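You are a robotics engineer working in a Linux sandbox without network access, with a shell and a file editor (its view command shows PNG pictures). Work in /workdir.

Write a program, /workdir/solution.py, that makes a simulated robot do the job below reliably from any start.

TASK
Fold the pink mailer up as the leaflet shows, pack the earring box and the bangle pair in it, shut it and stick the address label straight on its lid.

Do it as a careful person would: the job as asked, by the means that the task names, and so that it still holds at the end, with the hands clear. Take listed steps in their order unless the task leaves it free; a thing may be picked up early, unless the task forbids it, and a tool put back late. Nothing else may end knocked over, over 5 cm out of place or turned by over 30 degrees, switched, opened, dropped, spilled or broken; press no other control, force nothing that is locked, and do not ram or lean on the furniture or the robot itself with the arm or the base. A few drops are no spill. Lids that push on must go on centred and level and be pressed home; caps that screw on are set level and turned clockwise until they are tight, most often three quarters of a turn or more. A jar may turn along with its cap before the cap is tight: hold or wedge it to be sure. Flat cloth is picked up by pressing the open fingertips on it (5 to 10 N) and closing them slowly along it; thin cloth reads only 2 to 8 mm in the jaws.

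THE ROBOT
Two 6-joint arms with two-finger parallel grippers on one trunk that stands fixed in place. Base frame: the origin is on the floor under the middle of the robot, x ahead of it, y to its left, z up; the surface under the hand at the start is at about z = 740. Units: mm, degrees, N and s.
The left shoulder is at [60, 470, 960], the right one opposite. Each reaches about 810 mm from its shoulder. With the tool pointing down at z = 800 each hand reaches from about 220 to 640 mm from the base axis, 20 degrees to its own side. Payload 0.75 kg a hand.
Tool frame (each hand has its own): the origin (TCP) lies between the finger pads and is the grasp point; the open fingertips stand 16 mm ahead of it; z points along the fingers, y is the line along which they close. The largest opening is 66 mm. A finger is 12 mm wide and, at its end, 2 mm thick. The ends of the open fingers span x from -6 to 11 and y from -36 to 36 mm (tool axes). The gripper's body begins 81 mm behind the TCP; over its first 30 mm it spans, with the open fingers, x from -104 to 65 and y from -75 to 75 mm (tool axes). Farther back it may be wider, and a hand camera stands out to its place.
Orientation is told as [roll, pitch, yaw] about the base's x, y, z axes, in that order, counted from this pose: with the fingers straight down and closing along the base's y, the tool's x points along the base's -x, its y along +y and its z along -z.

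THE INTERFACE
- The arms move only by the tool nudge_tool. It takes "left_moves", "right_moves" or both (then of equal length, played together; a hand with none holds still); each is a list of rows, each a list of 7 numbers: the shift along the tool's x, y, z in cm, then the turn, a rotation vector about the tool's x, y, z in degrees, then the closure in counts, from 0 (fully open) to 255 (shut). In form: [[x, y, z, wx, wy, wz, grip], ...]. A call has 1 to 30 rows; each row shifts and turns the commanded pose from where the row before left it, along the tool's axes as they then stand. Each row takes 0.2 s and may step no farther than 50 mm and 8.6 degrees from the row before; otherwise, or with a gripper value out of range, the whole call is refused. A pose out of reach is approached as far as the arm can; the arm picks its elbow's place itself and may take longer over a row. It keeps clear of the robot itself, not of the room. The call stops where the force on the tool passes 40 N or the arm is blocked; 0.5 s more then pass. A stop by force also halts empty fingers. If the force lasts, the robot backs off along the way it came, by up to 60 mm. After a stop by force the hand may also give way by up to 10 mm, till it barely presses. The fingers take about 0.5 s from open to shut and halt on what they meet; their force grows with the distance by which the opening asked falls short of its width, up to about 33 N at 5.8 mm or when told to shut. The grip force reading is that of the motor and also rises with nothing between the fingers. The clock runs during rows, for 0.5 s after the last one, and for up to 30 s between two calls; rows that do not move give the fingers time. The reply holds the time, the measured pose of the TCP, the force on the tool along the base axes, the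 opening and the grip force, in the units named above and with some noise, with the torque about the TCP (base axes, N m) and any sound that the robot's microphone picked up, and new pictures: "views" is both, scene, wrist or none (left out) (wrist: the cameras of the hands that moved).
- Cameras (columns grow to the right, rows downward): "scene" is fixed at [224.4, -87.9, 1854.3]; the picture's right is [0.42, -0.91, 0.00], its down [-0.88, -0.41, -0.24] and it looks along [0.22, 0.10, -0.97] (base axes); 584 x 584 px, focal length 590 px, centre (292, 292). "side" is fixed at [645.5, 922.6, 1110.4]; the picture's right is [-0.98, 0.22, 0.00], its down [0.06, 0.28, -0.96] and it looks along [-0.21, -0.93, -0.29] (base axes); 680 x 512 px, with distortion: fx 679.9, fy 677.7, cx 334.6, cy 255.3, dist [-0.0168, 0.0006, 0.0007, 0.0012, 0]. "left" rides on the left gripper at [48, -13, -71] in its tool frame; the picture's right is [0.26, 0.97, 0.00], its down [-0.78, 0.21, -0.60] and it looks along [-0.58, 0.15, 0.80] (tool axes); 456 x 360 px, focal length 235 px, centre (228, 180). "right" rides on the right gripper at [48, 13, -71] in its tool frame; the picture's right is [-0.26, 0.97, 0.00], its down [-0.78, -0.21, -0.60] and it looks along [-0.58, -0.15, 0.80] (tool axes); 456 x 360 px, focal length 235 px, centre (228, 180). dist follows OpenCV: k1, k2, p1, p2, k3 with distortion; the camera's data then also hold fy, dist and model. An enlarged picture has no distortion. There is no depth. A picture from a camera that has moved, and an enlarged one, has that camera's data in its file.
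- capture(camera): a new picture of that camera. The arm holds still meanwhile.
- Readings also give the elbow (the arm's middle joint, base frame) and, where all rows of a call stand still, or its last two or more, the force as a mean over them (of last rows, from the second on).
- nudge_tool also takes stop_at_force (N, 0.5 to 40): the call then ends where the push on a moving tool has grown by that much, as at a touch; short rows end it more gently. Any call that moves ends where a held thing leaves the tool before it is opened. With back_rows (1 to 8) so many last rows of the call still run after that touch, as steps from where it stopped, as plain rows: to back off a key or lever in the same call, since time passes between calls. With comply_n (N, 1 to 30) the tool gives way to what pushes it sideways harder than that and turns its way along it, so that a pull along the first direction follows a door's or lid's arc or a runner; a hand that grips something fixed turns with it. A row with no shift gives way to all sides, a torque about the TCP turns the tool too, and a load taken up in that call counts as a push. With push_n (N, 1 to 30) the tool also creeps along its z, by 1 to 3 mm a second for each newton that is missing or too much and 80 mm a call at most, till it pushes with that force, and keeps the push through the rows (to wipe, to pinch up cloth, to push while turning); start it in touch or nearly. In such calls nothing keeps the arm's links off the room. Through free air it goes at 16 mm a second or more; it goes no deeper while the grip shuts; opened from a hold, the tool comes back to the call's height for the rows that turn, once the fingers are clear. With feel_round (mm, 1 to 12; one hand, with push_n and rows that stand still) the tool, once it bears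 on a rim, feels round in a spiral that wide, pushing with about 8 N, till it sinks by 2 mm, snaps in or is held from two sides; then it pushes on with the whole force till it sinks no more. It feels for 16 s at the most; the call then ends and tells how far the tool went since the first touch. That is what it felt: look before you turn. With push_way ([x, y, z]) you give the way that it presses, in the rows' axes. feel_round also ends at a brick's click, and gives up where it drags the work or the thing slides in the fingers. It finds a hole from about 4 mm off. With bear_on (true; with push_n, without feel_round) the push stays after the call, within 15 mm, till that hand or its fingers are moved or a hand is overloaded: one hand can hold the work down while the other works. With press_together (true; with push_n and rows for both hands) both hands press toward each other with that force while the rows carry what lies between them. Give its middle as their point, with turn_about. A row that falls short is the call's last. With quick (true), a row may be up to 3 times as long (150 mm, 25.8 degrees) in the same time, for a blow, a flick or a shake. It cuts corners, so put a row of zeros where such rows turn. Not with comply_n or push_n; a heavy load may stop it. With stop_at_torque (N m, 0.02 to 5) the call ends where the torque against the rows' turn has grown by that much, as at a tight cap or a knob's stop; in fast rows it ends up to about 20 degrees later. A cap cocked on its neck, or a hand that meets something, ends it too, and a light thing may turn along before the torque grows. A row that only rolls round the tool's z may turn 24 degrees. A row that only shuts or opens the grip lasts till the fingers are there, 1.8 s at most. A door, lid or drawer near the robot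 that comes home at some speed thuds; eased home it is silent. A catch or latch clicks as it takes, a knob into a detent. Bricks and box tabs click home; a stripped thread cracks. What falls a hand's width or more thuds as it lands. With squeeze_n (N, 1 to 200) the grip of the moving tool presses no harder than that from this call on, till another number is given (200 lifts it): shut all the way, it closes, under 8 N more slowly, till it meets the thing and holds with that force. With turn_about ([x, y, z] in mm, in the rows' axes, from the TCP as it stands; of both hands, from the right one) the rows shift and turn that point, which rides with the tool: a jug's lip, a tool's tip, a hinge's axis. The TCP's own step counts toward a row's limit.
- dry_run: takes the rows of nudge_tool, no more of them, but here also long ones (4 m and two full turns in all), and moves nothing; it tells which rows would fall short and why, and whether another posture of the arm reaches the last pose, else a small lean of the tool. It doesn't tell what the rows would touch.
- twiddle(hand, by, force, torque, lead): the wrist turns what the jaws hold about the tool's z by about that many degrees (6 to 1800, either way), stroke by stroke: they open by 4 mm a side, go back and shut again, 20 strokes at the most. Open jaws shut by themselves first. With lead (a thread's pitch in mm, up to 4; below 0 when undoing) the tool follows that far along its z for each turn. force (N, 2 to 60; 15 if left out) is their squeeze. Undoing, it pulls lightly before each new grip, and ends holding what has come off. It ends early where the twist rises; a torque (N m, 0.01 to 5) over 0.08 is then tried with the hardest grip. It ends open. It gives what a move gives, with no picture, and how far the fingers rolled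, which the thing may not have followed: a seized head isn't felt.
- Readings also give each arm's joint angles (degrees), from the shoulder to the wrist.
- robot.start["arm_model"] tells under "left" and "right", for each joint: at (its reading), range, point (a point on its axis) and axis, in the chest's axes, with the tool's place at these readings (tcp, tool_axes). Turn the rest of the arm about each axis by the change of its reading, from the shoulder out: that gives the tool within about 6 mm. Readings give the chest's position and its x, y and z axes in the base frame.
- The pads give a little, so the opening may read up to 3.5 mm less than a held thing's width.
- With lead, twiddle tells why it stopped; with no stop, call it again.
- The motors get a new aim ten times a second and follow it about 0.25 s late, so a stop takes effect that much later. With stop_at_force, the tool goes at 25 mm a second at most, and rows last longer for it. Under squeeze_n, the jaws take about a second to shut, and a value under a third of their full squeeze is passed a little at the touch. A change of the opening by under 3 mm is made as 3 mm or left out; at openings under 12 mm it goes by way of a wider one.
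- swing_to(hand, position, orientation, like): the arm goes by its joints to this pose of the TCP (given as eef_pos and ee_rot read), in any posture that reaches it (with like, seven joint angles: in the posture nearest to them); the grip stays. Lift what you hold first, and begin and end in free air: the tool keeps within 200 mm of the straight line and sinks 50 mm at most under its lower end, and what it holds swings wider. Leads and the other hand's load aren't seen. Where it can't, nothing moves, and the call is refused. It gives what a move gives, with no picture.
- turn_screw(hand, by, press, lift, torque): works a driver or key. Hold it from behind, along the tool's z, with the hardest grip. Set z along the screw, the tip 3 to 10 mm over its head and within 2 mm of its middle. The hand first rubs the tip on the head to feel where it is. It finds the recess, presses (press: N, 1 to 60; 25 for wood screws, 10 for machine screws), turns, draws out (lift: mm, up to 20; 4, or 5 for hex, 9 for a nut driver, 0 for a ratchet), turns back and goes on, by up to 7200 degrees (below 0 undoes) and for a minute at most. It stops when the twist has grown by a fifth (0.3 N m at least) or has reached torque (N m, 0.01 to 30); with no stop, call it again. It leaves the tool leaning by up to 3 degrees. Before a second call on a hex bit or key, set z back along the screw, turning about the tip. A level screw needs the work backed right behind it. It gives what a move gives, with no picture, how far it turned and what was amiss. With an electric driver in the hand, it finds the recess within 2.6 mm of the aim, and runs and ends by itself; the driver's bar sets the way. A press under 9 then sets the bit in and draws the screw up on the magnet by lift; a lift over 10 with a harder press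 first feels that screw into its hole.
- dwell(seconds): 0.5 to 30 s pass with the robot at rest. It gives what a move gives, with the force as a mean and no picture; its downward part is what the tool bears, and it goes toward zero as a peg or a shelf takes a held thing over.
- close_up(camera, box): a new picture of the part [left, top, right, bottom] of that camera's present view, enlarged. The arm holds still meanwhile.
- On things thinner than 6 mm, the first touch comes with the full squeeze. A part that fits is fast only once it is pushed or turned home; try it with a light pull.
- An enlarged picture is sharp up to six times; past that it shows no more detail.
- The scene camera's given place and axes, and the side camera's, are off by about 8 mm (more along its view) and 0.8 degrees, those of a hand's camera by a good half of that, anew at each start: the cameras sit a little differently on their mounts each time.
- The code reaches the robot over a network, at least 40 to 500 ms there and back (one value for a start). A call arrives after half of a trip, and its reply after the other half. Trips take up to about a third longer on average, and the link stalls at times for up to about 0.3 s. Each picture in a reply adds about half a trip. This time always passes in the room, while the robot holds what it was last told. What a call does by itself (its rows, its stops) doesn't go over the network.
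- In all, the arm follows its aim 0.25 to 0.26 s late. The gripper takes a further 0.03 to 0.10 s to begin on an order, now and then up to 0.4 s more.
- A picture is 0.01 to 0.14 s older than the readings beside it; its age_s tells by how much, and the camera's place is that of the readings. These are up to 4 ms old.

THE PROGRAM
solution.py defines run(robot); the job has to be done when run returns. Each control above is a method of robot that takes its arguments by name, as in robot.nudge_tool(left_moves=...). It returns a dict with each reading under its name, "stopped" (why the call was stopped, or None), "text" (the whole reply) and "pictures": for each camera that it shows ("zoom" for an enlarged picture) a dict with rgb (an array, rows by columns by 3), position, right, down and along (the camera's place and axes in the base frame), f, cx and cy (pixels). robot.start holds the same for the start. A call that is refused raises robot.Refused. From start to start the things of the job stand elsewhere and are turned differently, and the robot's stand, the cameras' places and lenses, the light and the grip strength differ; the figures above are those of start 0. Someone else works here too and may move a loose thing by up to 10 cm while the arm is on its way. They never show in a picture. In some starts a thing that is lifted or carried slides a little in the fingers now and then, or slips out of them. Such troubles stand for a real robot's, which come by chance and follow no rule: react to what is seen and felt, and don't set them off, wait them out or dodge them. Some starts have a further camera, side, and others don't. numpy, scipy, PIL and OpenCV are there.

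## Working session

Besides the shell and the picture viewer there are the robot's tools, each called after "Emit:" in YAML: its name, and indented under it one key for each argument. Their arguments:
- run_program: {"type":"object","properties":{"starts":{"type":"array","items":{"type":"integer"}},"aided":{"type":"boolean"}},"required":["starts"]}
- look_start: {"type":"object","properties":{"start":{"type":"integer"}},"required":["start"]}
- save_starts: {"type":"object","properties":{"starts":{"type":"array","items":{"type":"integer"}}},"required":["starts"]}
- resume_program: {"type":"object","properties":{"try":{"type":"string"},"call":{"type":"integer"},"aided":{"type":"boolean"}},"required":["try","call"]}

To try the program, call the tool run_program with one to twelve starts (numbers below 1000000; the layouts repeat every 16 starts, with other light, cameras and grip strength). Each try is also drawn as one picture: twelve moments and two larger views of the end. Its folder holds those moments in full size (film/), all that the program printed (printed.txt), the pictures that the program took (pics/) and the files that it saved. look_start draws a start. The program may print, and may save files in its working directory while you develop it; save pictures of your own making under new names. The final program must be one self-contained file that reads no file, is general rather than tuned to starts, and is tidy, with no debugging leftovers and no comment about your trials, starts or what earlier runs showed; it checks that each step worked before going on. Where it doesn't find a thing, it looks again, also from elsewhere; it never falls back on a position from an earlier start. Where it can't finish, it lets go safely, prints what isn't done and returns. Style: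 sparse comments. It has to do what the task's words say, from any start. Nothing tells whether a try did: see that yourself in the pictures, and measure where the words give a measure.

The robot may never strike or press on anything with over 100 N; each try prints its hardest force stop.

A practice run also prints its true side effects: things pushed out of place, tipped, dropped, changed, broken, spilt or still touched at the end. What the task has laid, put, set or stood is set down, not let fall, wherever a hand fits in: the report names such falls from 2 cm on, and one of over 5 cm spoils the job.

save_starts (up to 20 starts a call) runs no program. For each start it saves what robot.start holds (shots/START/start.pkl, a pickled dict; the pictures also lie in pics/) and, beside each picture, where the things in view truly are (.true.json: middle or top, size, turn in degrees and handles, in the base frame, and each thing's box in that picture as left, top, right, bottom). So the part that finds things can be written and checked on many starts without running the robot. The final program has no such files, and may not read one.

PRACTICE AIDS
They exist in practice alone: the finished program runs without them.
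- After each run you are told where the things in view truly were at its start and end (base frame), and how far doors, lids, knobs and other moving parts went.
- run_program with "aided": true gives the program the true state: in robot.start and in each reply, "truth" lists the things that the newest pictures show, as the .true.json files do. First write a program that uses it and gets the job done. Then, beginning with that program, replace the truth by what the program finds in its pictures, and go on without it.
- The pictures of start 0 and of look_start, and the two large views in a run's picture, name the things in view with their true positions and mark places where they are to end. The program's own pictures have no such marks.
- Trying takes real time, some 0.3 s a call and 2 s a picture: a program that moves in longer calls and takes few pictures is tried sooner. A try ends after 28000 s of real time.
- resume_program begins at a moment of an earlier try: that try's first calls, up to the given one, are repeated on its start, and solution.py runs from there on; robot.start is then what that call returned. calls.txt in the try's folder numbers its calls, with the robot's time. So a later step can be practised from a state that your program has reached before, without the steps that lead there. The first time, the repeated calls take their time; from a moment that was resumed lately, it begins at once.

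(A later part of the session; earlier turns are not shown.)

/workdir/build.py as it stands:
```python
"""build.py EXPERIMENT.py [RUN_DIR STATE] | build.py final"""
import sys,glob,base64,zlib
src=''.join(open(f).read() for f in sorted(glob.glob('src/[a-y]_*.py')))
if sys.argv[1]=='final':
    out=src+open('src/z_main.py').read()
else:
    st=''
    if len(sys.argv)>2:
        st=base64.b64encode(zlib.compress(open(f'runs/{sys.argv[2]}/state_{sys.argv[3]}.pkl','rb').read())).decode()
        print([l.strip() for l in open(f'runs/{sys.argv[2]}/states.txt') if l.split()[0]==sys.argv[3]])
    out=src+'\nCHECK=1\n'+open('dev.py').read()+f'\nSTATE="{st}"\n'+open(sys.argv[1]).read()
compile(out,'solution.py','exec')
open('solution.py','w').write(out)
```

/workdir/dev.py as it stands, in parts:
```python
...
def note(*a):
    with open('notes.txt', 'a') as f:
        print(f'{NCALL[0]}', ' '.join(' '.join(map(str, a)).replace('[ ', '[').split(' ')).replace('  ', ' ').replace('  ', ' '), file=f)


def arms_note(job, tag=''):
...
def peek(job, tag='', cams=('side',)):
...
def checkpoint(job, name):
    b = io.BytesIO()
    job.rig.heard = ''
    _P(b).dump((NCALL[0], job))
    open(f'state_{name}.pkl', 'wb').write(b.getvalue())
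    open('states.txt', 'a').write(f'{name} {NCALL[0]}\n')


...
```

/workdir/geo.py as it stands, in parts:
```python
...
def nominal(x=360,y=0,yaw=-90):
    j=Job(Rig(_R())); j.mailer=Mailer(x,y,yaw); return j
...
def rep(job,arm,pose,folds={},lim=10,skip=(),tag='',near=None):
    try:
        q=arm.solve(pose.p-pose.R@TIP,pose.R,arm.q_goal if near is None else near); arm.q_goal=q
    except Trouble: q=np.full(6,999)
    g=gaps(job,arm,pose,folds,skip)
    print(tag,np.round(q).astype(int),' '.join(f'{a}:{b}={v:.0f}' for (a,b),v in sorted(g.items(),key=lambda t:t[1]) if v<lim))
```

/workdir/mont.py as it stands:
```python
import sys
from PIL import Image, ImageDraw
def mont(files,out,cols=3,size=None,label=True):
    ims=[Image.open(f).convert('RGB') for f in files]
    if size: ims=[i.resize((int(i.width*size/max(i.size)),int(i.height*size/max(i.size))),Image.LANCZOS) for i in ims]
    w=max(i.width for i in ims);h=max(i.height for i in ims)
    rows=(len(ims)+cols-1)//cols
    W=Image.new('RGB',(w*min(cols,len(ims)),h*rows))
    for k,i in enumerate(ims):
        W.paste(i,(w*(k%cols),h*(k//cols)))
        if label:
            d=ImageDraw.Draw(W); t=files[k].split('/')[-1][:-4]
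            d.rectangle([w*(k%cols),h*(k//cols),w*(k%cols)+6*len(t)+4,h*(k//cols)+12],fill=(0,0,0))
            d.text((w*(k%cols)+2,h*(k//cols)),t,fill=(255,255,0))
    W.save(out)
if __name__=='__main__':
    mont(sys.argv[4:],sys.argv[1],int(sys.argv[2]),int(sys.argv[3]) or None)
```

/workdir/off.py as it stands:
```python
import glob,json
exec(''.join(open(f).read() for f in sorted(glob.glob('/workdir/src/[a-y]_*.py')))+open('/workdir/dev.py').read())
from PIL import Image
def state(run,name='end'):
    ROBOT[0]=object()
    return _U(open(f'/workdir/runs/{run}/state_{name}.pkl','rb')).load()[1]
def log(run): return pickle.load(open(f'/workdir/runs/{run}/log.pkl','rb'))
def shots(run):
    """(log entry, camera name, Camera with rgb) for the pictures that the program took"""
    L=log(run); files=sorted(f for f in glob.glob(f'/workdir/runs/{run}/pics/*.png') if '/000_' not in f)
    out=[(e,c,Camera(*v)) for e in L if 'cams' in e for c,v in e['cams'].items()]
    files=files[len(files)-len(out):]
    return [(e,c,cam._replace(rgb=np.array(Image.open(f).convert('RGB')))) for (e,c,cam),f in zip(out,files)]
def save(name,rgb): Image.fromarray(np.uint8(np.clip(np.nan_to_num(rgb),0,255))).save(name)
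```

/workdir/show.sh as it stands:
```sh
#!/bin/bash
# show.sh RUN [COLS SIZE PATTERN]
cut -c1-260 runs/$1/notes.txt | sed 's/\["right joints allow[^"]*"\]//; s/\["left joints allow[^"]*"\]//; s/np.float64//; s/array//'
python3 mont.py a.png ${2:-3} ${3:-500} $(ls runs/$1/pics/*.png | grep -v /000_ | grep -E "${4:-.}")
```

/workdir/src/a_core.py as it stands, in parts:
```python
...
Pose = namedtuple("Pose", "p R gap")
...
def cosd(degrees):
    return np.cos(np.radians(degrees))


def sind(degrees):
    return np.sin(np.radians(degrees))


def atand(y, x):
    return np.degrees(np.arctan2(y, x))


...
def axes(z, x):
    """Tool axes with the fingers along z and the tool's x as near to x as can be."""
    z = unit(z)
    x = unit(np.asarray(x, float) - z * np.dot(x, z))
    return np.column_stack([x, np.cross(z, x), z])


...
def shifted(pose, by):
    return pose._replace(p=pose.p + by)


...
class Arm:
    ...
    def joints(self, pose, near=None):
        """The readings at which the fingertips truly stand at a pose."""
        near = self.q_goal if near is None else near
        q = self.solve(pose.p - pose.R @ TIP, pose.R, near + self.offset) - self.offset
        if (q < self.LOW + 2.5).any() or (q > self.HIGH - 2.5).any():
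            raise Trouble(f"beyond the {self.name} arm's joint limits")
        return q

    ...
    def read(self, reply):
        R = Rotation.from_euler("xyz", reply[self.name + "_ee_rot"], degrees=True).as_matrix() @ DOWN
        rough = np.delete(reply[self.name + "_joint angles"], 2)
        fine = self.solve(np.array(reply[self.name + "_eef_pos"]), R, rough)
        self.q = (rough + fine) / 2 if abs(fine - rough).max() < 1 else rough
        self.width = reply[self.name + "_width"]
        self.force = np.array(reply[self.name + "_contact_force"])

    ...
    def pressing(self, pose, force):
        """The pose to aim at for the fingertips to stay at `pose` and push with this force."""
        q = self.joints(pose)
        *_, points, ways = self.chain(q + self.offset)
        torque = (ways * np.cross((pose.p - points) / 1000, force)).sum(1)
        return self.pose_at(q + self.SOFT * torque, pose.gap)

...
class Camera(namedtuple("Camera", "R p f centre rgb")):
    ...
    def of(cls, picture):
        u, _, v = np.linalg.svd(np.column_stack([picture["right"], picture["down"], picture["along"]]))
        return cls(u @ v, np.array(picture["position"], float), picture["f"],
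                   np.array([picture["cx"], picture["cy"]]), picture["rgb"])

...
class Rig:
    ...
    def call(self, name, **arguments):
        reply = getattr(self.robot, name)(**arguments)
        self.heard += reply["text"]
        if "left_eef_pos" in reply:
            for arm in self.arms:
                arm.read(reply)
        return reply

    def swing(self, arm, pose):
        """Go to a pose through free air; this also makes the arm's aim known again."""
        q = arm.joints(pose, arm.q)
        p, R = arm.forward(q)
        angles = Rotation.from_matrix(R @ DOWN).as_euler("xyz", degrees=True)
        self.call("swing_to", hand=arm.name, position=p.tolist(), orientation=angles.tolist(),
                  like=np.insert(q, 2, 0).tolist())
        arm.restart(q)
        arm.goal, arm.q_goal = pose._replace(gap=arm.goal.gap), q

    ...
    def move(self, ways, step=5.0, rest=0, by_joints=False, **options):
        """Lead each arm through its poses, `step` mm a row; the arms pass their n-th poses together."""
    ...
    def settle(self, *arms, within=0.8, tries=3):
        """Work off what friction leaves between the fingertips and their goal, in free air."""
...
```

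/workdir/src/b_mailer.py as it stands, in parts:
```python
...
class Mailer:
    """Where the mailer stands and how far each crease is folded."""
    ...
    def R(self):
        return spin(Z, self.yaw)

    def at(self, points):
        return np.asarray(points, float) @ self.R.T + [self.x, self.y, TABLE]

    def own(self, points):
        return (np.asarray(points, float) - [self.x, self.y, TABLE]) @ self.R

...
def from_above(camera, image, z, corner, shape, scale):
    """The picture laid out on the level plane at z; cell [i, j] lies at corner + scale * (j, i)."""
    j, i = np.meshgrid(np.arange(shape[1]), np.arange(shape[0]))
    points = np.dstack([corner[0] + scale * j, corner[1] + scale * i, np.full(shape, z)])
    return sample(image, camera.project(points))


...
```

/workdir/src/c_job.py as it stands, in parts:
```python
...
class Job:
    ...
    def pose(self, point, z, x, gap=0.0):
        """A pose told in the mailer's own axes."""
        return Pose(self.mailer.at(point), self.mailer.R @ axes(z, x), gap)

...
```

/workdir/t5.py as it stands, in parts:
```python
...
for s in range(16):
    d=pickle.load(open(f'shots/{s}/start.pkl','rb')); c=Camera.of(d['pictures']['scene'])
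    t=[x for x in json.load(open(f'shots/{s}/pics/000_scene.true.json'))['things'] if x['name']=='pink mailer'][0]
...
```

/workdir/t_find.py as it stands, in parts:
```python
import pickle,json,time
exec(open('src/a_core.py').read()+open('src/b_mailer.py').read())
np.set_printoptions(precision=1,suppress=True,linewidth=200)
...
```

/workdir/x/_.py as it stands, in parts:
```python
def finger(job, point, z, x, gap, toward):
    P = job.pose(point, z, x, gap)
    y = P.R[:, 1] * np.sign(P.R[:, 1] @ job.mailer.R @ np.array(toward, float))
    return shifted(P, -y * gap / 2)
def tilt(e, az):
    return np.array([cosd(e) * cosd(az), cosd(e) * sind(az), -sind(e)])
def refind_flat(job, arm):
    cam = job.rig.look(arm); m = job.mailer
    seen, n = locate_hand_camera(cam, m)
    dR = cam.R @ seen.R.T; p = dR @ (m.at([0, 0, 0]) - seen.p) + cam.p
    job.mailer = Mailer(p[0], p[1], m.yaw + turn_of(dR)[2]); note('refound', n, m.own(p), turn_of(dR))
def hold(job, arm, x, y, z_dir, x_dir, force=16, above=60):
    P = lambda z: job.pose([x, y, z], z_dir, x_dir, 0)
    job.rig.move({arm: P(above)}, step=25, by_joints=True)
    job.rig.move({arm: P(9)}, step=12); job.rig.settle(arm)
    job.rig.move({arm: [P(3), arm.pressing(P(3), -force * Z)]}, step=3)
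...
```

```bash
cd /workdir && cat >> x/h.py <<'E'
def drag(job, goal, px=75, e=58, force=4):
    rig = job.rig; m = job.mailer
    py = np.clip(370 - (m.x + goal.x) / 2, -20, 90)
    def tips(M, z, f=0):
        out = {}
        for a in rig.arms:
            P = Pose(M.at([-a.side * px, py, z]), axes(tilt(e, -90 * a.side), -X), 0)
            out[a] = a.pressing(P, -f * Z) if f else P
        return out
    rig.move(tips(m, 60), step=25, by_joints=True)
    rig.move(tips(m, 8), step=12); rig.settle(*rig.arms, within=1.5)
    rig.move(tips(m, 3, force), step=3); arms_note(job, 'down')
    way = [tips(Mailer(m.x + t * (goal.x - m.x), m.y + t * (goal.y - m.y), m.yaw + t * (goal.yaw - m.yaw)), 3, force) for t in (.25, .5, .75, 1)]
    rig.move({a: [w[a] for w in way] for a in rig.arms}, step=8); job.mailer = goal; arms_note(job, 'dragged')
    rig.move({a: shifted(a.here, 25 * Z) for a in rig.arms}, step=8)
def tipnote(job, arm, crease, out, tag):
    h = arm.here; y = h.R[:, 1] * np.sign(h.R[:, 1] @ job.mailer.R @ out); d = job.mailer.own(h.p + y * h.gap / 2) - crease
    note(tag, f'r {np.hypot(d @ out, d[2]):.1f} ang {atand(d[2], d @ out):.0f} z {d[2]:.1f} side {d @ np.cross(Z, out):.1f} F', np.round(arm.force @ job.mailer.R).astype(int))
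E
cat > x/e11.py <<'E'
def experiment(job):
    rig=job.rig; L,R=job.left,job.right
    drag(job,Mailer(370,-10,-90))
    rig.move({R:job.pose([40,10,140],-Z,-Y,66),L:job.pose([-150,0,80],tilt(60,0),-Y,0)},step=25,by_joints=True); refind_flat(job,R)
    hold(job,L,-110,0,tilt(55,0),-Y,force=18); peek(job,'held',('scene',))
    checkpoint(job,'held')
    crease,out,r,e,N=np.array([40,-51.5,0.]),-Y,62.7,78,7
    z=-out*cosd(e)-Z*sind(e); xd=-X
    f=lambda d,h: finger(job,crease+out*d+Z*h,z,xd,66,out)
    def pr(a,N,T,d=r,s=0): return R.pressing(shifted(f(d*cosd(a),d*sind(a)+.3),s*job.mailer.R@z),job.mailer.R@(-(out*cosd(a)+Z*sind(a))*N+(Z*cosd(a)-out*sind(a))*T))
    tn=lambda t: tipnote(job,R,crease,out,t)
    rig.move({R:f(r+5,50)},step=25,by_joints=True)
    rig.move({R:f(r+5,6)},step=12); rig.settle(R)
    rig.move({R:[f(r+5,0),pr(0,0,-6,r+5)]},step=3); tn('down')
    rig.move({R:pr(0,N+3,-6)},step=3); tn('slid')
    for a in (12,25,40):
        rig.move({R:pr(a,N,min(a/6,2.5))},step=3); tn(a)
    peek(job,'',('right',))
    for a,s in ((55,4),(70,10)):
        rig.move({R:pr(a,3,2.5,r,s)},step=4); tn(a)
    peek(job,'',('right',))
    for a in (85,100,115,130,142):
        rig.move({R:pr(a,0,3,52)},step=5); tn(a)
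        if a in (100,142): peek(job,'',('right',))
    rig.call('dwell',seconds=4); tn('held')
    rig.move({R:[pr(a,0,0,52) for a in (125,105,85,70)]},step=8)
    rig.move({R:shifted(R.goal,60*Z)},step=15); peek(job,'free',('right','scene'))
E
cat x/h.py x/e11.py > x/_.py; python3 build.py x/_.py 006_start10 survey
```

```text
['survey 48']
```

Emit:
resume_program:
  try: "006_start10"
  call: 48
  aided: true

```text
start 10: the program ran to its end; ended at 97 s after 18 calls; force stops 0; side effects: mailer left side is still touched; picture: runs/023_start10/film.png
truly, at the start (base frame, mm): pink mailer middle [293.0, 7.0, 741.0], turned -88.0 degrees; earring box middle [357.0, 300.0, 760.0], turned 118.0 degrees; pink mailer inside top [297.0, 7.0, 743.0], turned -88.0 degrees; bangle pair middle [454.0, 339.0, 761.0], turned 112.0 degrees; address label middle [402.0, -362.0, 815.0], turned -100.0 degrees; order board middle [408.0, 320.0, 745.0], turned 112.0 degrees; pink mailer left inner wall middle [286.0, 191.0, 741.0], turned to -0.0 degrees (shut 90.0, open 0.0); pink mailer left wall top middle [287.0, 157.0, 741.0], turned to -0.0 degrees (shut 90.0, open 0.0); pink mailer left back ear middle [371.0, 113.0, 741.0], turned to 0.0 degrees (shut 90.0, open 0.0); pink mailer right back ear middle [378.0, -92.0, 741.0], turned to 0.0 degrees (shut 90.0, open 0.0); pink mailer right outer wall middle [297.0, -108.0, 741.0], turned to -0.0 degrees (shut 90.0, open 0.0); pink mailer right wall top middle [299.0, -142.0, 741.0], turned to -0.0 degrees (shut 90.0, open 0.0); pink mailer left outer wall middle [289.0, 122.0, 741.0], turned to -0.0 degrees (shut 90.0, open 0.0); pink mailer right inner wall middle [300.0, -176.0, 741.0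], turned to -0.0 degrees (shut 90.0, open 0.0); pink mailer left lid wing middle [454.0, 108.0, 741.0], turned to 0.0 degrees (shut 90.0, open 0.0); pink mailer back wall middle [376.0, 10.0, 741.0], turned to -0.0 degrees (shut 90.0, open 0.0)
truly, at the end (base frame, mm): pink mailer middle [353.0, -6.0, 741.0], turned -87.0 degrees; earring box middle [357.0, 300.0, 760.0], turned 118.0 degrees; pink mailer inside top [357.0, -6.0, 743.0], turned -87.0 degrees; bangle pair middle [454.0, 339.0, 761.0], turned 112.0 degrees; address label middle [402.0, -362.0, 815.0], turned -100.0 degrees; pink mailer left outer wall middle [347.0, 109.0, 741.0], turned to -0.0 degrees (shut 90.0, open 0.0); pink mailer left wall top middle [345.0, 144.0, 741.0], turned to 0.3 degrees (shut 90.0, open 0.0); pink mailer front wall middle [271.0, -11.0, 742.0], turned to 0.0 degrees (shut 90.0, open 0.0); pink mailer right front ear middle [278.0, -113.0, 742.0], turned to -0.0 degrees (shut 90.0, open 0.0); pink mailer left inner wall middle [343.0, 177.0, 742.0], turned to -0.0 degrees (shut 90.0, open 0.0); pink mailer left back ear middle [429.0, 101.0, 742.0], turned to 0.1 degrees (shut 90.0, open 0.0); pink mailer left front ear middle [266.0, 92.0, 742.0], turned to 0.0 degrees (shut 90.0, open 0.0); pink mailer right outer wall middle [360.0, -121.0, 742.0], turned to 0.1 degrees (shut 90.0, open 0.0); pink mailer right wall top middle [362.0, -156.0, 742.0], turned to -0.0 degrees (shut 90.0, open 0.0); pink mailer back wall middle [436.0, -1.0, 741.0], turned to 0.0 degrees (shut 90.0, open 0.0); pink mailer left lid wing middle [512.0, 98.0, 742.0], turned to 0.0 degrees (shut 90.0, open 0.0)
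truly, parts that move: pink mailer left inner wall turns from 90 (shut) to 0 (open) degrees: -0 at the start, -0 to -0 on the way, -0 at the end; pink mailer left wall top turns from 90 (shut) to 0 (open) degrees: -0 at the start, -0 to 0.3 on the way, 0.3 at the end; pink mailer left back ear turns from 90 (shut) to 0 (open) degrees: 0 at the start, 0 to 0.1 on the way, 0.1 at the end; pink mailer right back ear turns from 90 (shut) to 0 (open) degrees: 0 at the start, 0 to 0.1 on the way, 0 at the end; pink mailer right outer wall turns from 90 (shut) to 0 (open) degrees: -0 at the start, -0 to 0.1 on the way, 0.1 at the end; pink mailer right wall top turns from 90 (shut) to 0 (open) degrees: -0 at the start, -0 to -0 on the way, -0 at the end; pink mailer left outer wall turns from 90 (shut) to 0 (open) degrees: -0 at the start, -0 to -0 on the way, -0 at the end; pink mailer right inner wall turns from 90 (shut) to 0 (open) degrees: -0 at the start, -0 to -0 on the way, -0 at the end
~~~^^^^^
  File "solution.py", line 833, in experiment
    rig.move({R:f(r+5,6)},step=12); rig.settle(R)
    ~~~~~~~~^^^^^^^^^^^^^^^^^^^^^^
  File "solution.py", line 300, in move
    self.play({arm: track[1:] + track[-1:] * rest for arm, track in tracks.items()}, **options)
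    ~~~~~~~~~^^^^^^^^^^^^^^^^^^^^^^^^^^^^^^^^^^^^^^^^^^^^^^^^^^^^^^^^^^^^^^^^^^^^^^^^^^^^^^^^^^
  File "solution.py", line 765, in _checked
    return _play(self, tracks, **k)
  File "solution.py", line 281, in play
    raise Trouble(f"the arm was stopped: {reply['stopped']}")
<run_path>.Trouble: the arm was stopped: None
```

```bash
cd /workdir; ./show.sh 023_start10 4 300
```

```text
53 down L [-75.5 38.4 3.3] miss [2.5 2.5 5.3] w 0.0 F [-3 -2 9] | R [75.9 37.2 3.3] miss [-2. 1.7 5.7] w 0.0 F [2 0 8] 
54 dragged L [-71.8 32.2 3.4] miss [6.1 -2.9 6.8] w 0.0 F [-5 -7 10] | R [72. 27.7 2.7] miss [-5.8 -7.4 5.8] w 0.0 F [2 -6 9] 
58 refound 177 [-1.7 -16.2 -0.5] [-0.1 -0.1 3.3]
63 held L [-109.3 0.4 3.4] miss [14. 11.4 22.2] w 0.0 F [5 2 19] | R [46.3 23.9 138.6] miss [3.2 0.2 -1.4] w 66.0 F [2 -1 0] 
64  truth: | [-2.4 -0.7 1. ] -0 0
65  TIGHT {'plate right': -2}
66 Traceback (most recent call last):
 File "solution.py", line 706, in run
 experiment(job)
 ~~~~~~~~~~^^^^^
 File "solution.py", line 833, in experiment
 rig.move({R:f(r+5,6)},step=12); rig.settle(R)
 ~~~~~~~~^^^^^^^^^^^^^^^^^^^^^^
 File "solution.py", line 300, in move
 self.play({arm: track[1:] + track[-1:] * rest for arm, track in tracks.items()}, **options)
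 ~~~~~~~~~^^^^^^^^^^^^^^^^^^^^^^^^^^^^^^^^^^^^^^^^^^^^^^^^^^^^^^^^^^^^^^^^^^^^^^^^^^^^^^^^^^
 File "solution.py", line 765, in _checked
 return _play(self, tracks, **k)
 File "solution.py", line 281, in play
 raise Trouble(f"the arm was stopped: {reply['stopped']}")
<run_path>.Trouble: the arm was stopped: None
```

```bash
cd /workdir && cat > t7.py <<'E'
from off import *
W=[]
for s in range(16):
    S=pickle.load(open(f'shots/{s}/start.pkl','rb')); cam=Camera.of(S['pictures']['scene'])
    im=np.nan_to_num(from_above(cam,cam.rgb.astype(np.float32),740,np.array([120.,-600]),(300,190),4.0))
    im=np.ascontiguousarray(im.transpose(1,0,2)[::-1,::-1]).astype(np.uint8)
    for x in (400,600,700): cv2.line(im,(0,189-(x-120)//4),(299,189-(x-120)//4),(0,0,255),1)
    cv2.line(im,(149,0),(149,189),(0,0,255),1); cv2.putText(im,str(s),(3,15),0,.5,(255,255,0),2)
    W.append(im)
save('a.png',np.vstack([np.hstack(W[i:i+4]) for i in range(0,16,4)]))
E
python3 t7.py
```

```text
(no output)
```

View /workdir/a.png

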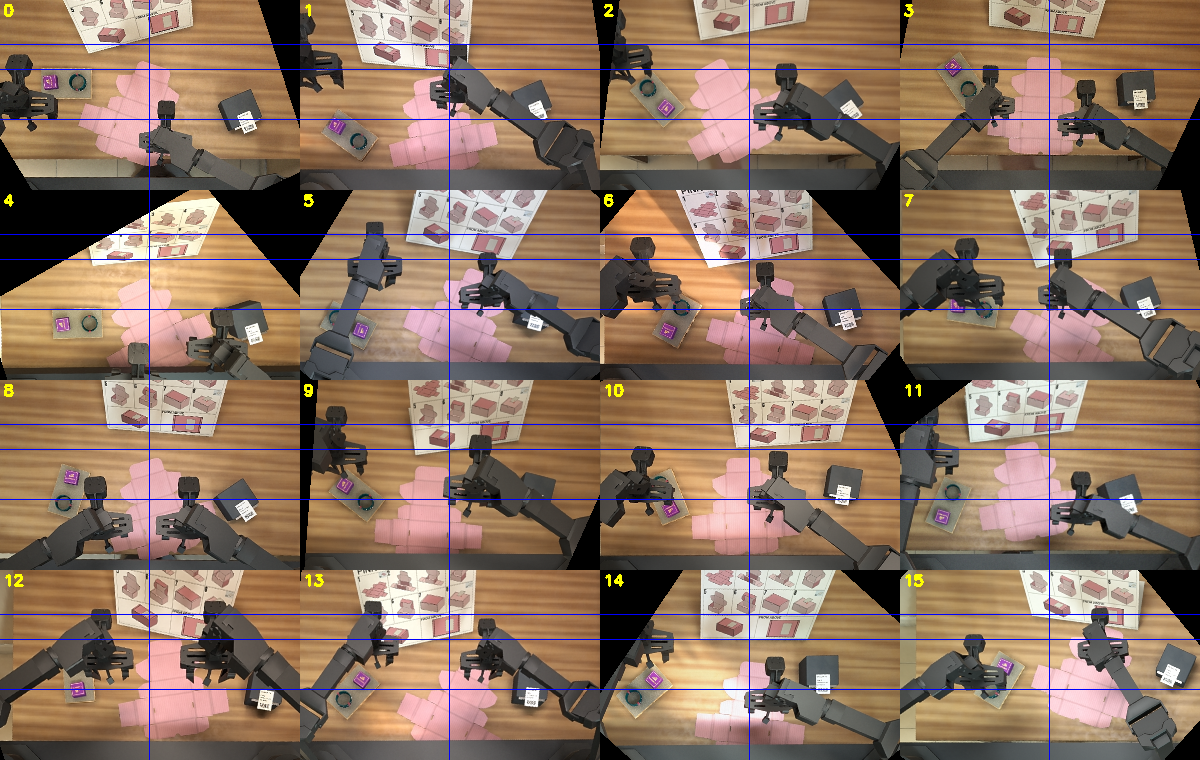

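```bash
cd /workdir && ls runs/023_start10/pics runs/023_start10/film | tail -22; python3 mont.py a.png 2 560 runs/023_start10/pics/064*.png $(ls runs/023_start10/film/*.png | tail -1)
```

```text
runs/023_start10/film:
00_0s.png
01_7s.png
02_22s.png
03_30s.png
04_40s.png
05_46s.png
06_62s.png
07_67s.png
08_80s.png
09_86s.png
10_97s.png
11_97s.png

runs/023_start10/pics:
059_zoom.json
059_zoom.png
071_right.json
071_right.png
079_zoom.json
079_zoom.pngTraceback (most recent call last):
  File "/workdir/mont.py", line 17, in <module>
    mont(sys.argv[4:],sys.argv[1],int(sys.argv[2]),int(sys.argv[3]) or None)
    ~~~~^^^^^^^^^^^^^^^^^^^^^^^^^^^^^^^^^^^^^^^^^^^^^^^^^^^^^^^^^^^^^^^^^^^^
  File "/workdir/mont.py", line 4, in mont
    ims=[Image.open(f).convert('RGB') for f in files]
         ~~~~~~~~~~^^^
    fp = builtins.open(filename, "rb")
FileNotFoundError: [Errno 2] No such file or directory: 'runs/023_start10/pics/064*.png'
```

View /workdir/a.png

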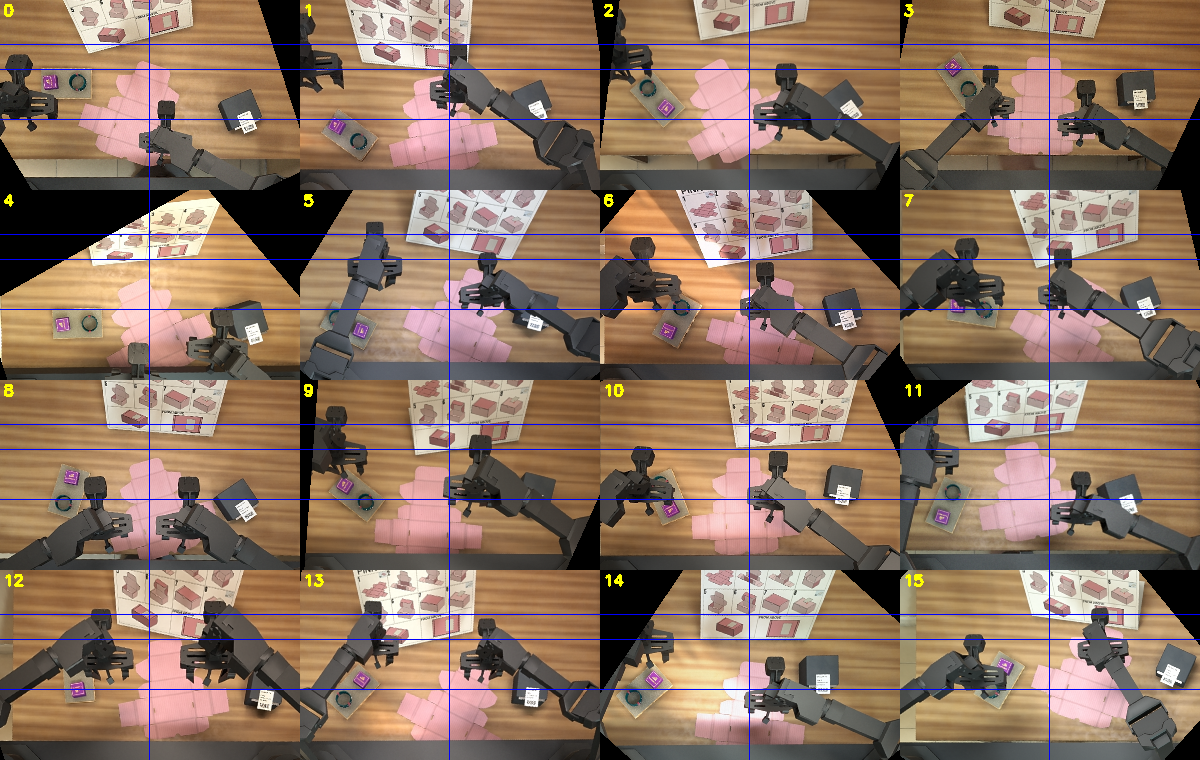

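```bash
cd /workdir && python3 mont.py a.png 2 480 runs/023_start10/pics/079_zoom.png runs/023_start10/film/11_97s.png
```

```text
(no output)
```

View /workdir/a.png

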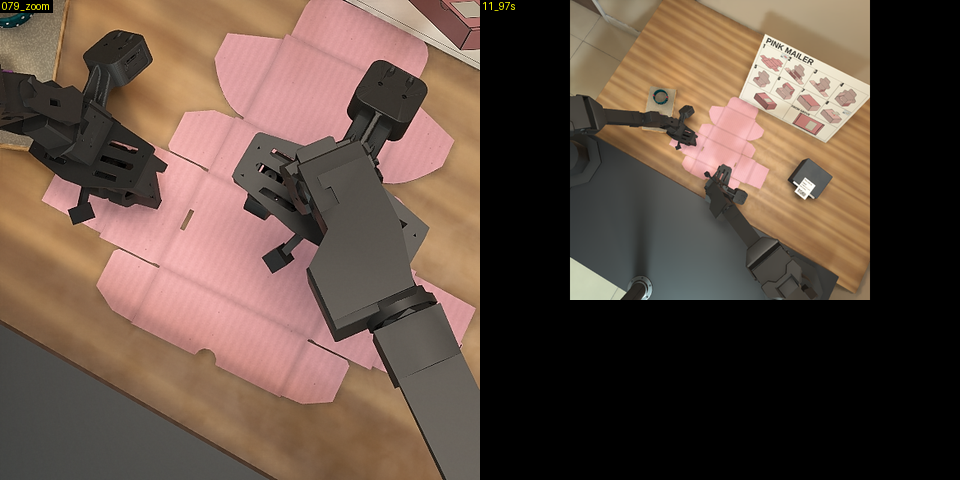

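```bash
cd /workdir && cat >> x/h.py <<'E'
def ear_grip(job,s,end,th,beta,psi,gap,r=32,d=14,back=0):
    c=np.array([0,end*cosd(th),sind(th)]); n=np.array([0,-end*sind(th),cosd(th)]); u=s*X*cosd(beta)+n*sind(beta)
    b=u*cosd(psi)+c*sind(psi)
    return job.pose(np.array([80*s,51.5*end,1.45])+r*c+d*u+back*b,-b,-c,gap)
E
cat > t6.py <<'E'
from geo import *
for x,y in ((362,34),(310,-130),(310,77)):
    j=nominal(x,y); A=j.right; s=-A.side
    A.q_goal=np.array([30,20,90,-100,-40,140],float); print(x,y)
    for th,beta in [(0,52),(22,40),(45,25),(68,12),(90,0),(120,-15),(140,-25)]:
        rep(j,A,ear_grip(j,s,1,th,beta,30,3),{'back':th,('back ear',s):beta},skip=[('tip','Rbe'),('fing','Rbe'),('tip','back')],tag=th,lim=12)
E
python3 t6.py
```

```text
362 34
0 [31 69 42 46 84  9] 
22 [ 32  53  74  55  58 -24] 
45 [ 32  47  90  76  48 -69] 
68 [  32   45   98   92   47 -109] 
90 [  32   44  102   98   48 -141] 
120 [  35   41  107  104   42 -178] 
140 [ 39  39 111 -66 -34 -25] 
310 -130
0 [  17   47   90 -137  -74  162] 
22 [  16   38  108 -123  -57  130] 
45 [  13   35  119 -104  -54   87] 
68 [ 12  35 125 -93 -57  49] 
90 [ 11  35 128 -89 -58  19] 
120 [ 14  32 134 -82 -54 -19] 
140 [ 18  29 139 -70 -48 -47] 
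310 77
0 [38 64 53 49 75  9] 
22 [ 39  50  80  60  52 -24] 
45 [ 40  45  95  84  42 -72] 
68 [  41   43  103  103   42 -114] 
90 [  42   43  106  110   43 -145] 
120 [ 45  40 110 -63 -38  -3] 
140 [ 49  38 113 -52 -30 -32] 
```

```bash
cd /workdir && python3 - <<'E'
s=open('src/a_core.py').read()
s=s.replace('''    def swing(self, arm, pose):
        """Go to a pose through free air; this also makes the arm's aim known again."""
        q = arm.joints(pose, arm.q)''','''    def swing(self, arm, pose, near=None):
        """Go to a pose through free air; this also makes the arm's aim known again."""
        q = arm.joints(pose, arm.q if near is None else near)''')
open('src/a_core.py','w').write(s)
E
cat > x/e12.py <<'E'
def experiment(job):
    rig=job.rig; L,R=job.left,job.right
    zt=tilt(45,180); f=lambda x,z,g: finger(job,[x,83.5,z],zt,-Y,g,X)
    rig.move({R:job.pose([130,83,110],zt,-Y,30)},step=25)
    rig.swing(R,job.pose([150,83,110],zt,-Y,30),np.array([30,20,90,-100,-40,140])); note(R.q)
    rig.move({R:[f(140,25,30),f(130,4,30)]},step=12); rig.settle(R); peek(job,'low',('right',))
    eg=lambda th,beta,psi,gap,**k: ear_grip(job,1,1,th,beta,psi,gap,**k)
    rig.move({R:[f(113,3,30),f(108,10,26),eg(0,45,0,12,d=32),eg(0,45,0,8,d=15)]},step=5); peek(job,'scooped',('right',))
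    checkpoint(job,'scooped')
    rig.move({R:[eg(0,47,0,5),eg(15,42,10,5),eg(30,35,20,5),eg(45,25,30,5)]},step=7); peek(job,'45',('side',))
    rig.move({R:eg(45,25,30,0)},rest=2)
    rig.move({R:[eg(60,16,30,0),eg(75,8,30,0),eg(90,0,30,0)]},step=7); peek(job,'90',('side',))
    checkpoint(job,'up')
    rig.move({R:[eg(105,-8,30,0),eg(120,-15,30,0)]},step=7); peek(job,'120',('side',))
    rig.move({R:[eg(130,-20,30,0),eg(140,-25,30,0)]},step=7); peek(job,'140',('side','scene'))
    rig.move({R:[eg(120,-15,30,0),eg(100,-5,30,0),eg(88,0,30,0)]},step=10)
    rig.move({R:[eg(88,0,30,16),eg(88,0,30,16,back=70)]},step=10); peek(job,'free',('side','right'))
E
cat x/h.py x/e12.py > x/_.py; python3 build.py x/_.py 021_start3 back
```

```text
['back 62']
```

Emit:
resume_program:
  try: "021_start3"
  call: 62
  aided: true

```text
start 3: the program ran to its end; ended at 132 s after 21 calls; force stops 0; side effects: mailer left side is still touched; picture: runs/024_start3/film.png
truly, at the start (base frame, mm): pink mailer middle [362.0, 34.0, 741.0], turned -92.0 degrees; earring box middle [585.0, 383.0, 760.0], turned -49.0 degrees; pink mailer inside top [366.0, 33.0, 743.0], turned -92.0 degrees; bangle pair middle [499.0, 322.0, 761.0], turned -55.0 degrees; address label middle [447.0, -332.0, 815.0], turned -85.0 degrees; pink mailer left inner wall middle [369.0, 217.0, 741.0], turned to -0.0 degrees (shut 90.0, open 0.0); pink mailer left wall top middle [368.0, 183.0, 741.0], turned to -0.0 degrees (shut 90.0, open 0.0); pink mailer left outer wall middle [366.0, 148.0, 741.0], turned to -0.0 degrees (shut 90.0, open 0.0); pink mailer left front ear middle [284.0, 139.0, 741.0], turned to -0.0 degrees (shut 90.0, open 0.0); pink mailer left back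 ear middle [447.0, 133.0, 741.0], turned to 0.0 degrees (shut 90.0, open 0.0); pink mailer left lid wing middle [530.0, 122.0, 741.0], turned to 0.0 degrees (shut 90.0, open 0.0); pink mailer front wall middle [279.0, 37.0, 741.0], turned to 0.0 degrees (shut 90.0, open 0.0); pink mailer right front ear middle [277.0, -66.0, 741.0], turned to -0.0 degrees (shut 90.0, open 0.0); pink mailer back wall middle [445.0, 30.0, 741.0], turned to -0.0 degrees (shut 90.0, open 0.0); order board middle [540.0, 351.0, 745.0], turned -55.0 degrees; pink mailer right outer wall middle [358.0, -81.0, 741.0], turned to -0.0 degrees (shut 90.0, open 0.0)
truly, at the end (base frame, mm): pink mailer middle [363.0, 33.0, 742.0], turned -92.0 degrees; earring box middle [585.0, 383.0, 760.0], turned -49.0 degrees; pink mailer inside top [367.0, 33.0, 743.0], turned -92.0 degrees; bangle pair middle [499.0, 322.0, 761.0], turned -55.0 degrees; address label middle [447.0, -332.0, 815.0], turned -85.0 degrees; pink mailer left wall top middle [367.0, 183.0, 741.0], turned to 1.4 degrees (shut 90.0, open 0.0); pink mailer left outer wall middle [366.0, 148.0, 741.0], turned to -0.1 degrees (shut 90.0, open 0.0); pink mailer left inner wall middle [368.0, 217.0, 742.0], turned to -0.0 degrees (shut 90.0, open 0.0); pink mailer left back ear middle [428.0, 134.0, 769.0], turned to -1.4 degrees (shut 90.0, open 0.0); pink mailer right back ear middle [421.0, -71.0, 770.0], turned to 2.7 degrees (shut 90.0, open 0.0); pink mailer right lid wing middle [451.0, -64.0, 847.0], turned to -0.0 degrees (shut 90.0, open 0.0); pink mailer left front ear middle [284.0, 138.0, 742.0], turned to 1.4 degrees (shut 90.0, open 0.0); pink mailer right wall top middle [358.0, -116.0, 741.0], turned to 0.1 degrees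 (shut 90.0, open 0.0); pink mailer right inner wall middle [358.0, -150.0, 742.0], turned to 0.1 degrees (shut 90.0, open 0.0); pink mailer right outer wall middle [359.0, -82.0, 742.0], turned to -0.1 degrees (shut 90.0, open 0.0); pink mailer left lid wing middle [456.0, 126.0, 847.0], turned to 0.1 degrees (shut 90.0, open 0.0)
truly, parts that move: pink mailer left inner wall turns from 90 (shut) to 0 (open) degrees: -0 at the start, -0 to -0 on the way, -0 at the end; pink mailer left wall top turns from 90 (shut) to 0 (open) degrees: -0 at the start, -0 to 1.5 on the way, 1.4 at the end; pink mailer left outer wall turns from 90 (shut) to 0 (open) degrees: -0 at the start, -0.1 to 4.8 on the way, -0.1 at the end; pink mailer left front ear turns from 90 (shut) to 0 (open) degrees: -0 at the start, -0 to 4.6 on the way, 1.4 at the end; pink mailer left back ear turns from 90 (shut) to 0 (open) degrees: 0 at the start, -7 to 3.2 on the way, -1.4 at the end; pink mailer left lid wing turns from 90 (shut) to 0 (open) degrees: 0 at the start, -26.9 to 0.1 on the way, 0.1 at the end; pink mailer front wall turns from 90 (shut) to 0 (open) degrees: 0 at the start, 0 to 0 on the way, 0 at the end; pink mailer right front ear turns from 90 (shut) to 0 (open) degrees: -0 at the start, -0 to -0 on the way, -0 at the end
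```

```bash
cd /workdir; ./show.sh 024_start3 5 250
```

```text
64 [ 27.5 28. 103.6 -114.3 -43.8 162.7]
66 low L [-136. -0.7 2.6] miss [8. 9.7 15.3] w 0.0 F [-1 1 21] | R [119.6 83.5 14.3] miss [0.2 -0. -0.3] w 30.0 F [1 -2 2] 
67  truth: Lt=1 Rbe=17 | [-0.7 8.8 1. ] 1 0
68 scooped R [91.9 84.5 11.6] miss [1.3 1. -0.5] w 8.8 F [2 -2 2] 
69  truth: Lbe=1 Lfe=1 Lo=1 Lt=1 Rbe=31 | [-0.7 8.8 4. ] 1 1
70 45 R [91.4 73.2 31.1] miss [-1.3 3.3 2.8] w 8.8 F [0 -1 2] 
71  truth: B=17 Lbe=3 Lfe=5 Lo=5 Lt=1 Rbe=32 | [-0.6 6.8 9. ] 0 5
73 90 R [93. 55.2 36.3] miss [-1. 3.7 2.9] w 1.9 F [-3 3 -2] 
74  truth: B=89 Lbe=-3 Lfe=3 Lo=3 Lt=2 Rbe=3 | [-0.7 10.8 6. ] 2 3
75 120 R [93.8 44.7 34.7] miss [0.3 6. 3.7] w 2.1 F [-1 4 -1] 
76  truth: Lbe=-4 Lfe=3 Lw=-27 Lo=3 Lt=2 Rbe=-10 | [-0.7 9.8 6. ] 1 3
77 140 L [-135.3 -1.4 2.6] miss [8.6 8.9 15.3] w 0.0 F [1 1 21] | R [94.2 37.3 28.7] miss [1.5 6.5 2.2] w 1.9 F [-2 4 -2] 
79  truth: Lbe=-7 Lfe=2 Lw=-11 Lo=2 Lt=2 Rbe=-21 | [0.4 7.8 5. ] 1 2
81 free R [151.8 53.7 69.3] miss [-2.8 -0.1 0.9] w 15.8 F [-2 2 -2] 
83  truth: Lbe=-1 Lfe=1 Lt=1 Rbe=3 | [0.4 7.8 2. ] 0 0
```

View /workdir/a.png

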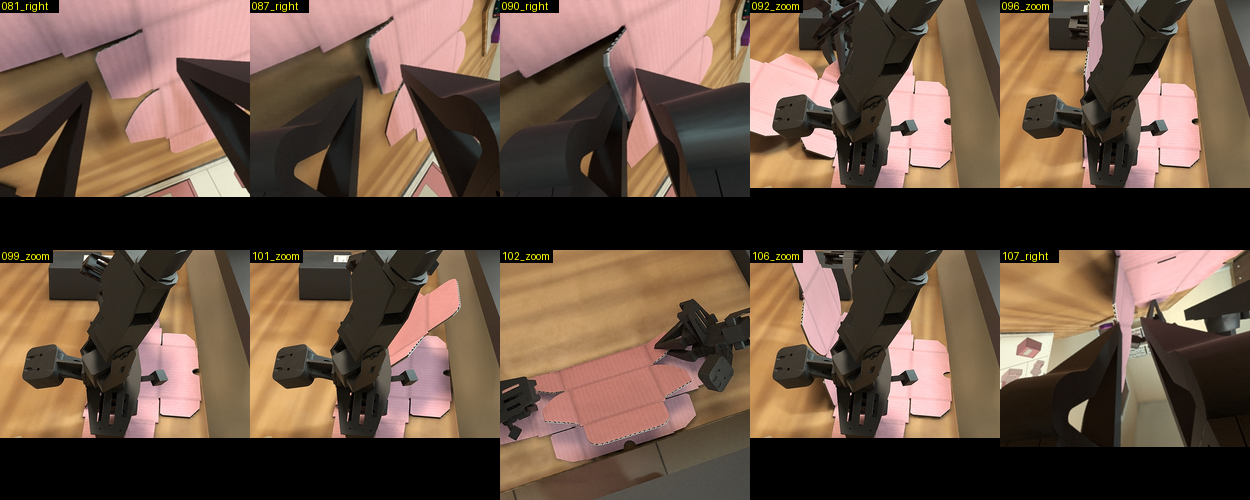

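```bash
cd /workdir && cat >> x/h.py <<'E'
def lift_edge(job, arm, crease, out, r, xd, e=80, N=7, top=48):
    """pry a flat panel's edge up, let it spring back"""
    rig = job.rig; crease, out = np.array(crease, float), np.array(out, float); z = -out * cosd(e) - Z * sind(e)
    f = lambda d, h: finger(job, crease + out * d + Z * h, z, xd, 66, out)
    def pr(a, N, T, d=r): return arm.pressing(f(d * cosd(a), d * sind(a) + .3), job.mailer.R @ (-(out * cosd(a) + Z * sind(a)) * N + (Z * cosd(a) - out * sind(a)) * T))
    tn = lambda t: tipnote(job, arm, crease, out, t)
    rig.move({arm: f(r + 5, 50)}, step=25, by_joints=True)
    rig.move({arm: f(r + 5, 6)}, step=12); rig.settle(arm)
    rig.move({arm: [f(r + 5, 0), pr(0, 0, -6, r + 5), pr(0, N + 3, -6)]}, step=3); tn('slid')
    rig.move({arm: [pr(a, N, min(a / 6, 2.5)) for a in np.linspace(0, top, 6)[1:]]}, step=3); tn('pried')
    return f
E
cat > x/e13.py <<'E'
def experiment(job):
    rig=job.rig; L,R=job.left,job.right
    eg=lambda th,beta,psi,gap,**k: ear_grip(job,1,1,th,beta,psi,gap,**k)
    rig.move({R:eg(0,45,0,0),L:shifted(L.here,8*Z)},rest=2)
    hold(job,L,-165,0,tilt(60,0),-Y,force=12,above=12)
    rig.move({R:[eg(*k,0) for k in [(15,42,10),(30,35,20),(45,25,27),(60,16,30),(75,8,30),(90,0,30),(105,-8,30),(120,-15,30),(135,-24,27),(150,-33,22),(165,-42,15)]]},step=9)
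    rig.call('dwell',seconds=3); peek(job,'165',('side','scene'))
    rig.move({R:[eg(*k,0) for k in [(150,-33,22),(135,-24,27),(120,-15,30),(105,-8,30),(92,0,30)]]},step=13)
    rig.move({R:[eg(92,0,30,16),eg(92,0,30,16,back=90)]},step=14); peek(job,'free',('side',))
    rig.swing(R,job.pose([160,-40,150],tilt(60,180),-Y,0),np.array([30,20,90,0,60,60]))
    rig.move({L:shifted(L.here,40*Z)},step=10)
    m=job.mailer; drag(job,Mailer(m.x+18,m.y-15,m.yaw),px=115)
    rig.move({R:job.pose([150,-30,120],tilt(60,180),-Y,66),L:job.pose([-150,-30,120],tilt(60,0),-Y,66)},step=25,by_joints=True); refind_flat(job,R);  peek(job,'moved',('scene','left'))
    checkpoint(job,'moved')
    hold(job,L,-95,10,tilt(50,10),-Y,force=20)
    r=62.7; f=lift_edge(job,R,[25,-51.5,0],-Y,r,-X,e=84); peek(job,'pried',('right',))
    rig.move({R:[f(r*cosd(48)+10,r*sind(48)),f(r+8,30),f(r+6,3)]},step=6); peek(job,'down',('right',))
    checkpoint(job,'pried')
E
cat x/h.py x/e13.py > x/_.py; python3 build.py x/_.py 024_start3 scooped
```

```text
['scooped 69']
```

Emit:
resume_program:
  try: "024_start3"
  call: 69
  aided: true

```text
start 3: the program ran to its end; ended at 189 s after 42 calls; force stops 0; side effects: mailer left side is still touched; picture: runs/025_start3/film.png
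truly, at the start (base frame, mm): pink mailer middle [362.0, 34.0, 741.0], turned -92.0 degrees; earring box middle [585.0, 383.0, 760.0], turned -49.0 degrees; pink mailer inside top [366.0, 33.0, 743.0], turned -92.0 degrees; bangle pair middle [499.0, 322.0, 761.0], turned -55.0 degrees; address label middle [447.0, -332.0, 815.0], turned -85.0 degrees; pink mailer left inner wall middle [369.0, 217.0, 741.0], turned to -0.0 degrees (shut 90.0, open 0.0); pink mailer left wall top middle [368.0, 183.0, 741.0], turned to -0.0 degrees (shut 90.0, open 0.0); pink mailer left outer wall middle [366.0, 148.0, 741.0], turned to -0.0 degrees (shut 90.0, open 0.0); pink mailer left front ear middle [284.0, 139.0, 741.0], turned to -0.0 degrees (shut 90.0, open 0.0); pink mailer left back ear middle [447.0, 133.0, 741.0], turned to 0.0 degrees (shut 90.0, open 0.0); pink mailer left lid wing middle [530.0, 122.0, 741.0], turned to 0.0 degrees (shut 90.0, open 0.0); pink mailer front wall middle [279.0, 37.0, 741.0], turned to 0.0 degrees (shut 90.0, open 0.0); pink mailer right front ear middle [277.0, -66.0, 741.0], turned to -0.0 degrees (shut 90.0, open 0.0); pink mailer back wall middle [445.0, 30.0, 741.0], turned to -0.0 degrees (shut 90.0, open 0.0); order board middle [540.0, 351.0, 745.0], turned -55.0 degrees; pink mailer right outer wall middle [358.0, -81.0, 741.0], turned to -0.0 degrees (shut 90.0, open 0.0)
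truly, at the end (base frame, mm): pink mailer middle [380.0, 25.0, 742.0], turned -89.0 degrees; earring box middle [585.0, 383.0, 760.0], turned -49.0 degrees; pink mailer inside top [384.0, 25.0, 743.0], turned -89.0 degrees; bangle pair middle [499.0, 322.0, 761.0], turned -55.0 degrees; address label middle [447.0, -332.0, 815.0], turned -85.0 degrees; pink mailer left outer wall middle [378.0, 140.0, 741.0], turned to 0.3 degrees (shut 90.0, open 0.0); pink mailer front wall middle [298.0, 23.0, 745.0], turned to 5.6 degrees (shut 90.0, open 0.0); pink mailer left wall top middle [377.0, 175.0, 741.0], turned to 0.2 degrees (shut 90.0, open 0.0); pink mailer left back ear middle [437.0, 129.0, 771.0], turned to -9.0 degrees (shut 90.0, open 0.0); pink mailer left inner wall middle [376.0, 209.0, 742.0], turned to 0.1 degrees (shut 90.0, open 0.0); pink mailer right front ear middle [302.0, -79.0, 746.0], turned to 1.2 degrees (shut 90.0, open 0.0); pink mailer left front ear middle [297.0, 126.0, 745.0], turned to 1.0 degrees (shut 90.0, open 0.0); pink mailer left lid wing middle [443.0, 122.0, 853.0], turned to 1.3 degrees (shut 90.0, open 0.0); pink mailer back wall middle [436.0, 27.0, 773.0], turned to 83.0 degrees (shut 90.0, open 0.0); pink mailer right outer wall middle [383.0, -90.0, 742.0], turned to -0.2 degrees (shut 90.0, open 0.0); pink mailer lid middle [445.0, 27.0, 854.0], turned to 0.3 degrees (shut 90.0, open 0.0)
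truly, parts that move: pink mailer left inner wall turns from 90 (shut) to 0 (open) degrees: -0 at the start, -0 to 2 on the way, 0.1 at the end; pink mailer left wall top turns from 90 (shut) to 0 (open) degrees: -0 at the start, -0.8 to 1.3 on the way, 0.2 at the end; pink mailer left outer wall turns from 90 (shut) to 0 (open) degrees: -0 at the start, -4.4 to 6.2 on the way, 0.3 at the end; pink mailer left front ear turns from 90 (shut) to 0 (open) degrees: -0 at the start, -0 to 4 on the way, 1 at the end; pink mailer left back ear turns from 90 (shut) to 0 (open) degrees: 0 at the start, -22.6 to 1.4 on the way, -9 at the end; pink mailer left lid wing turns from 90 (shut) to 0 (open) degrees: 0 at the start, 0 to 1.4 on the way, 1.3 at the end; pink mailer front wall turns from 90 (shut) to 0 (open) degrees: 0 at the start, 0 to 24.7 on the way, 5.6 at the end; pink mailer right front ear turns from 90 (shut) to 0 (open) degrees: -0 at the start, -0 to 1.3 on the way, 1.2 at the end
```

```bash
cd /workdir; ./show.sh 025_start3 4 300
```

```text
77 165 L [-163.7 -0.6 2.7] miss [6.5 7.1 10.3] w 0.0 F [-1 0 18] | R [91.8 31.6 25.3] miss [1.4 8.6 6.5] w 5.0 F [3 2 0] 
79  truth: B=146 Lbe=-23 Li=2 Lw=1 Lo=-4 Lt=1 Rbe=-37 Ro=1 | [-1.6 6.8 3. ] 0 1
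81 free R [170.1 49.5 79.4] miss [-1.9 0.7 1. ] w 15.8 F [-2 2 -2] 
82  truth: Lbe=-9 Lfe=1 Lw=1 Rbe=-9 | [-1.6 6.8 1. ] 0 0
88 down L [-114.6 6.8 3.4] miss [2.5 3.7 4.8] w 0.0 F [-3 -3 9] | R [114.6 6.2 2.6] miss [-3.4 3. 4.9] w 0.0 F [0 1 4] 
89 dragged L [-115.8 5.1 3.4] miss [1.4 2.2 5.2] w 0.0 F [-4 -4 10] | R [111.3 -1.5 2.7] miss [-6.5 -4.6 5. ] w 0.0 F [0 -4 6] 
93 refound 95 [-5.2 -7.2 -0.4] [-0.1 0.2 -0.2]
93 moved L [-143. -22.6 119. ] miss [1.8 0.6 -1. ] w 65.7 F [2 3 -1] | R [153.3 -22.5 119.4] miss [-1.9 -0.2 -0.6] w 65.7 F [-2 3 -2] ['taken']
95  truth: Lbe=-9 Lfe=1 Lw=1 Rbe=-9 | [-1.2 6.8 2. ] 0 0
107 slid r 62.0 ang 0 z 0.1 side 1.2 F [ 5 -11 7]
108 pried r 60.9 ang 37 z 36.9 side 3.7 F [1 -7 -4]
108 pried L [-95.7 11.1 3.3] miss [12.4 15.7 25.8] w 0.0 F [2 3 22] | R [28.6 -67.1 39.9] miss [-5.9 -25.2 -7.2] w 65.9 F [1 -7 -4] 
109  truth: B=85 F=25 Lbe=-9 Lfe=4 Lw=1 Lo=6 Rfe=1 | [-2.5 13.7 10. ] 3 6
110 down R [24.4 -86.5 7.6] miss [-0.6 0.8 1.2] w 65.7 F [1 -1 1] 
111  truth: B=83 F=6 Lbe=-9 Lfe=1 Lw=1 Rfe=1 | [-1.5 13.8 2. ] 3 0
```

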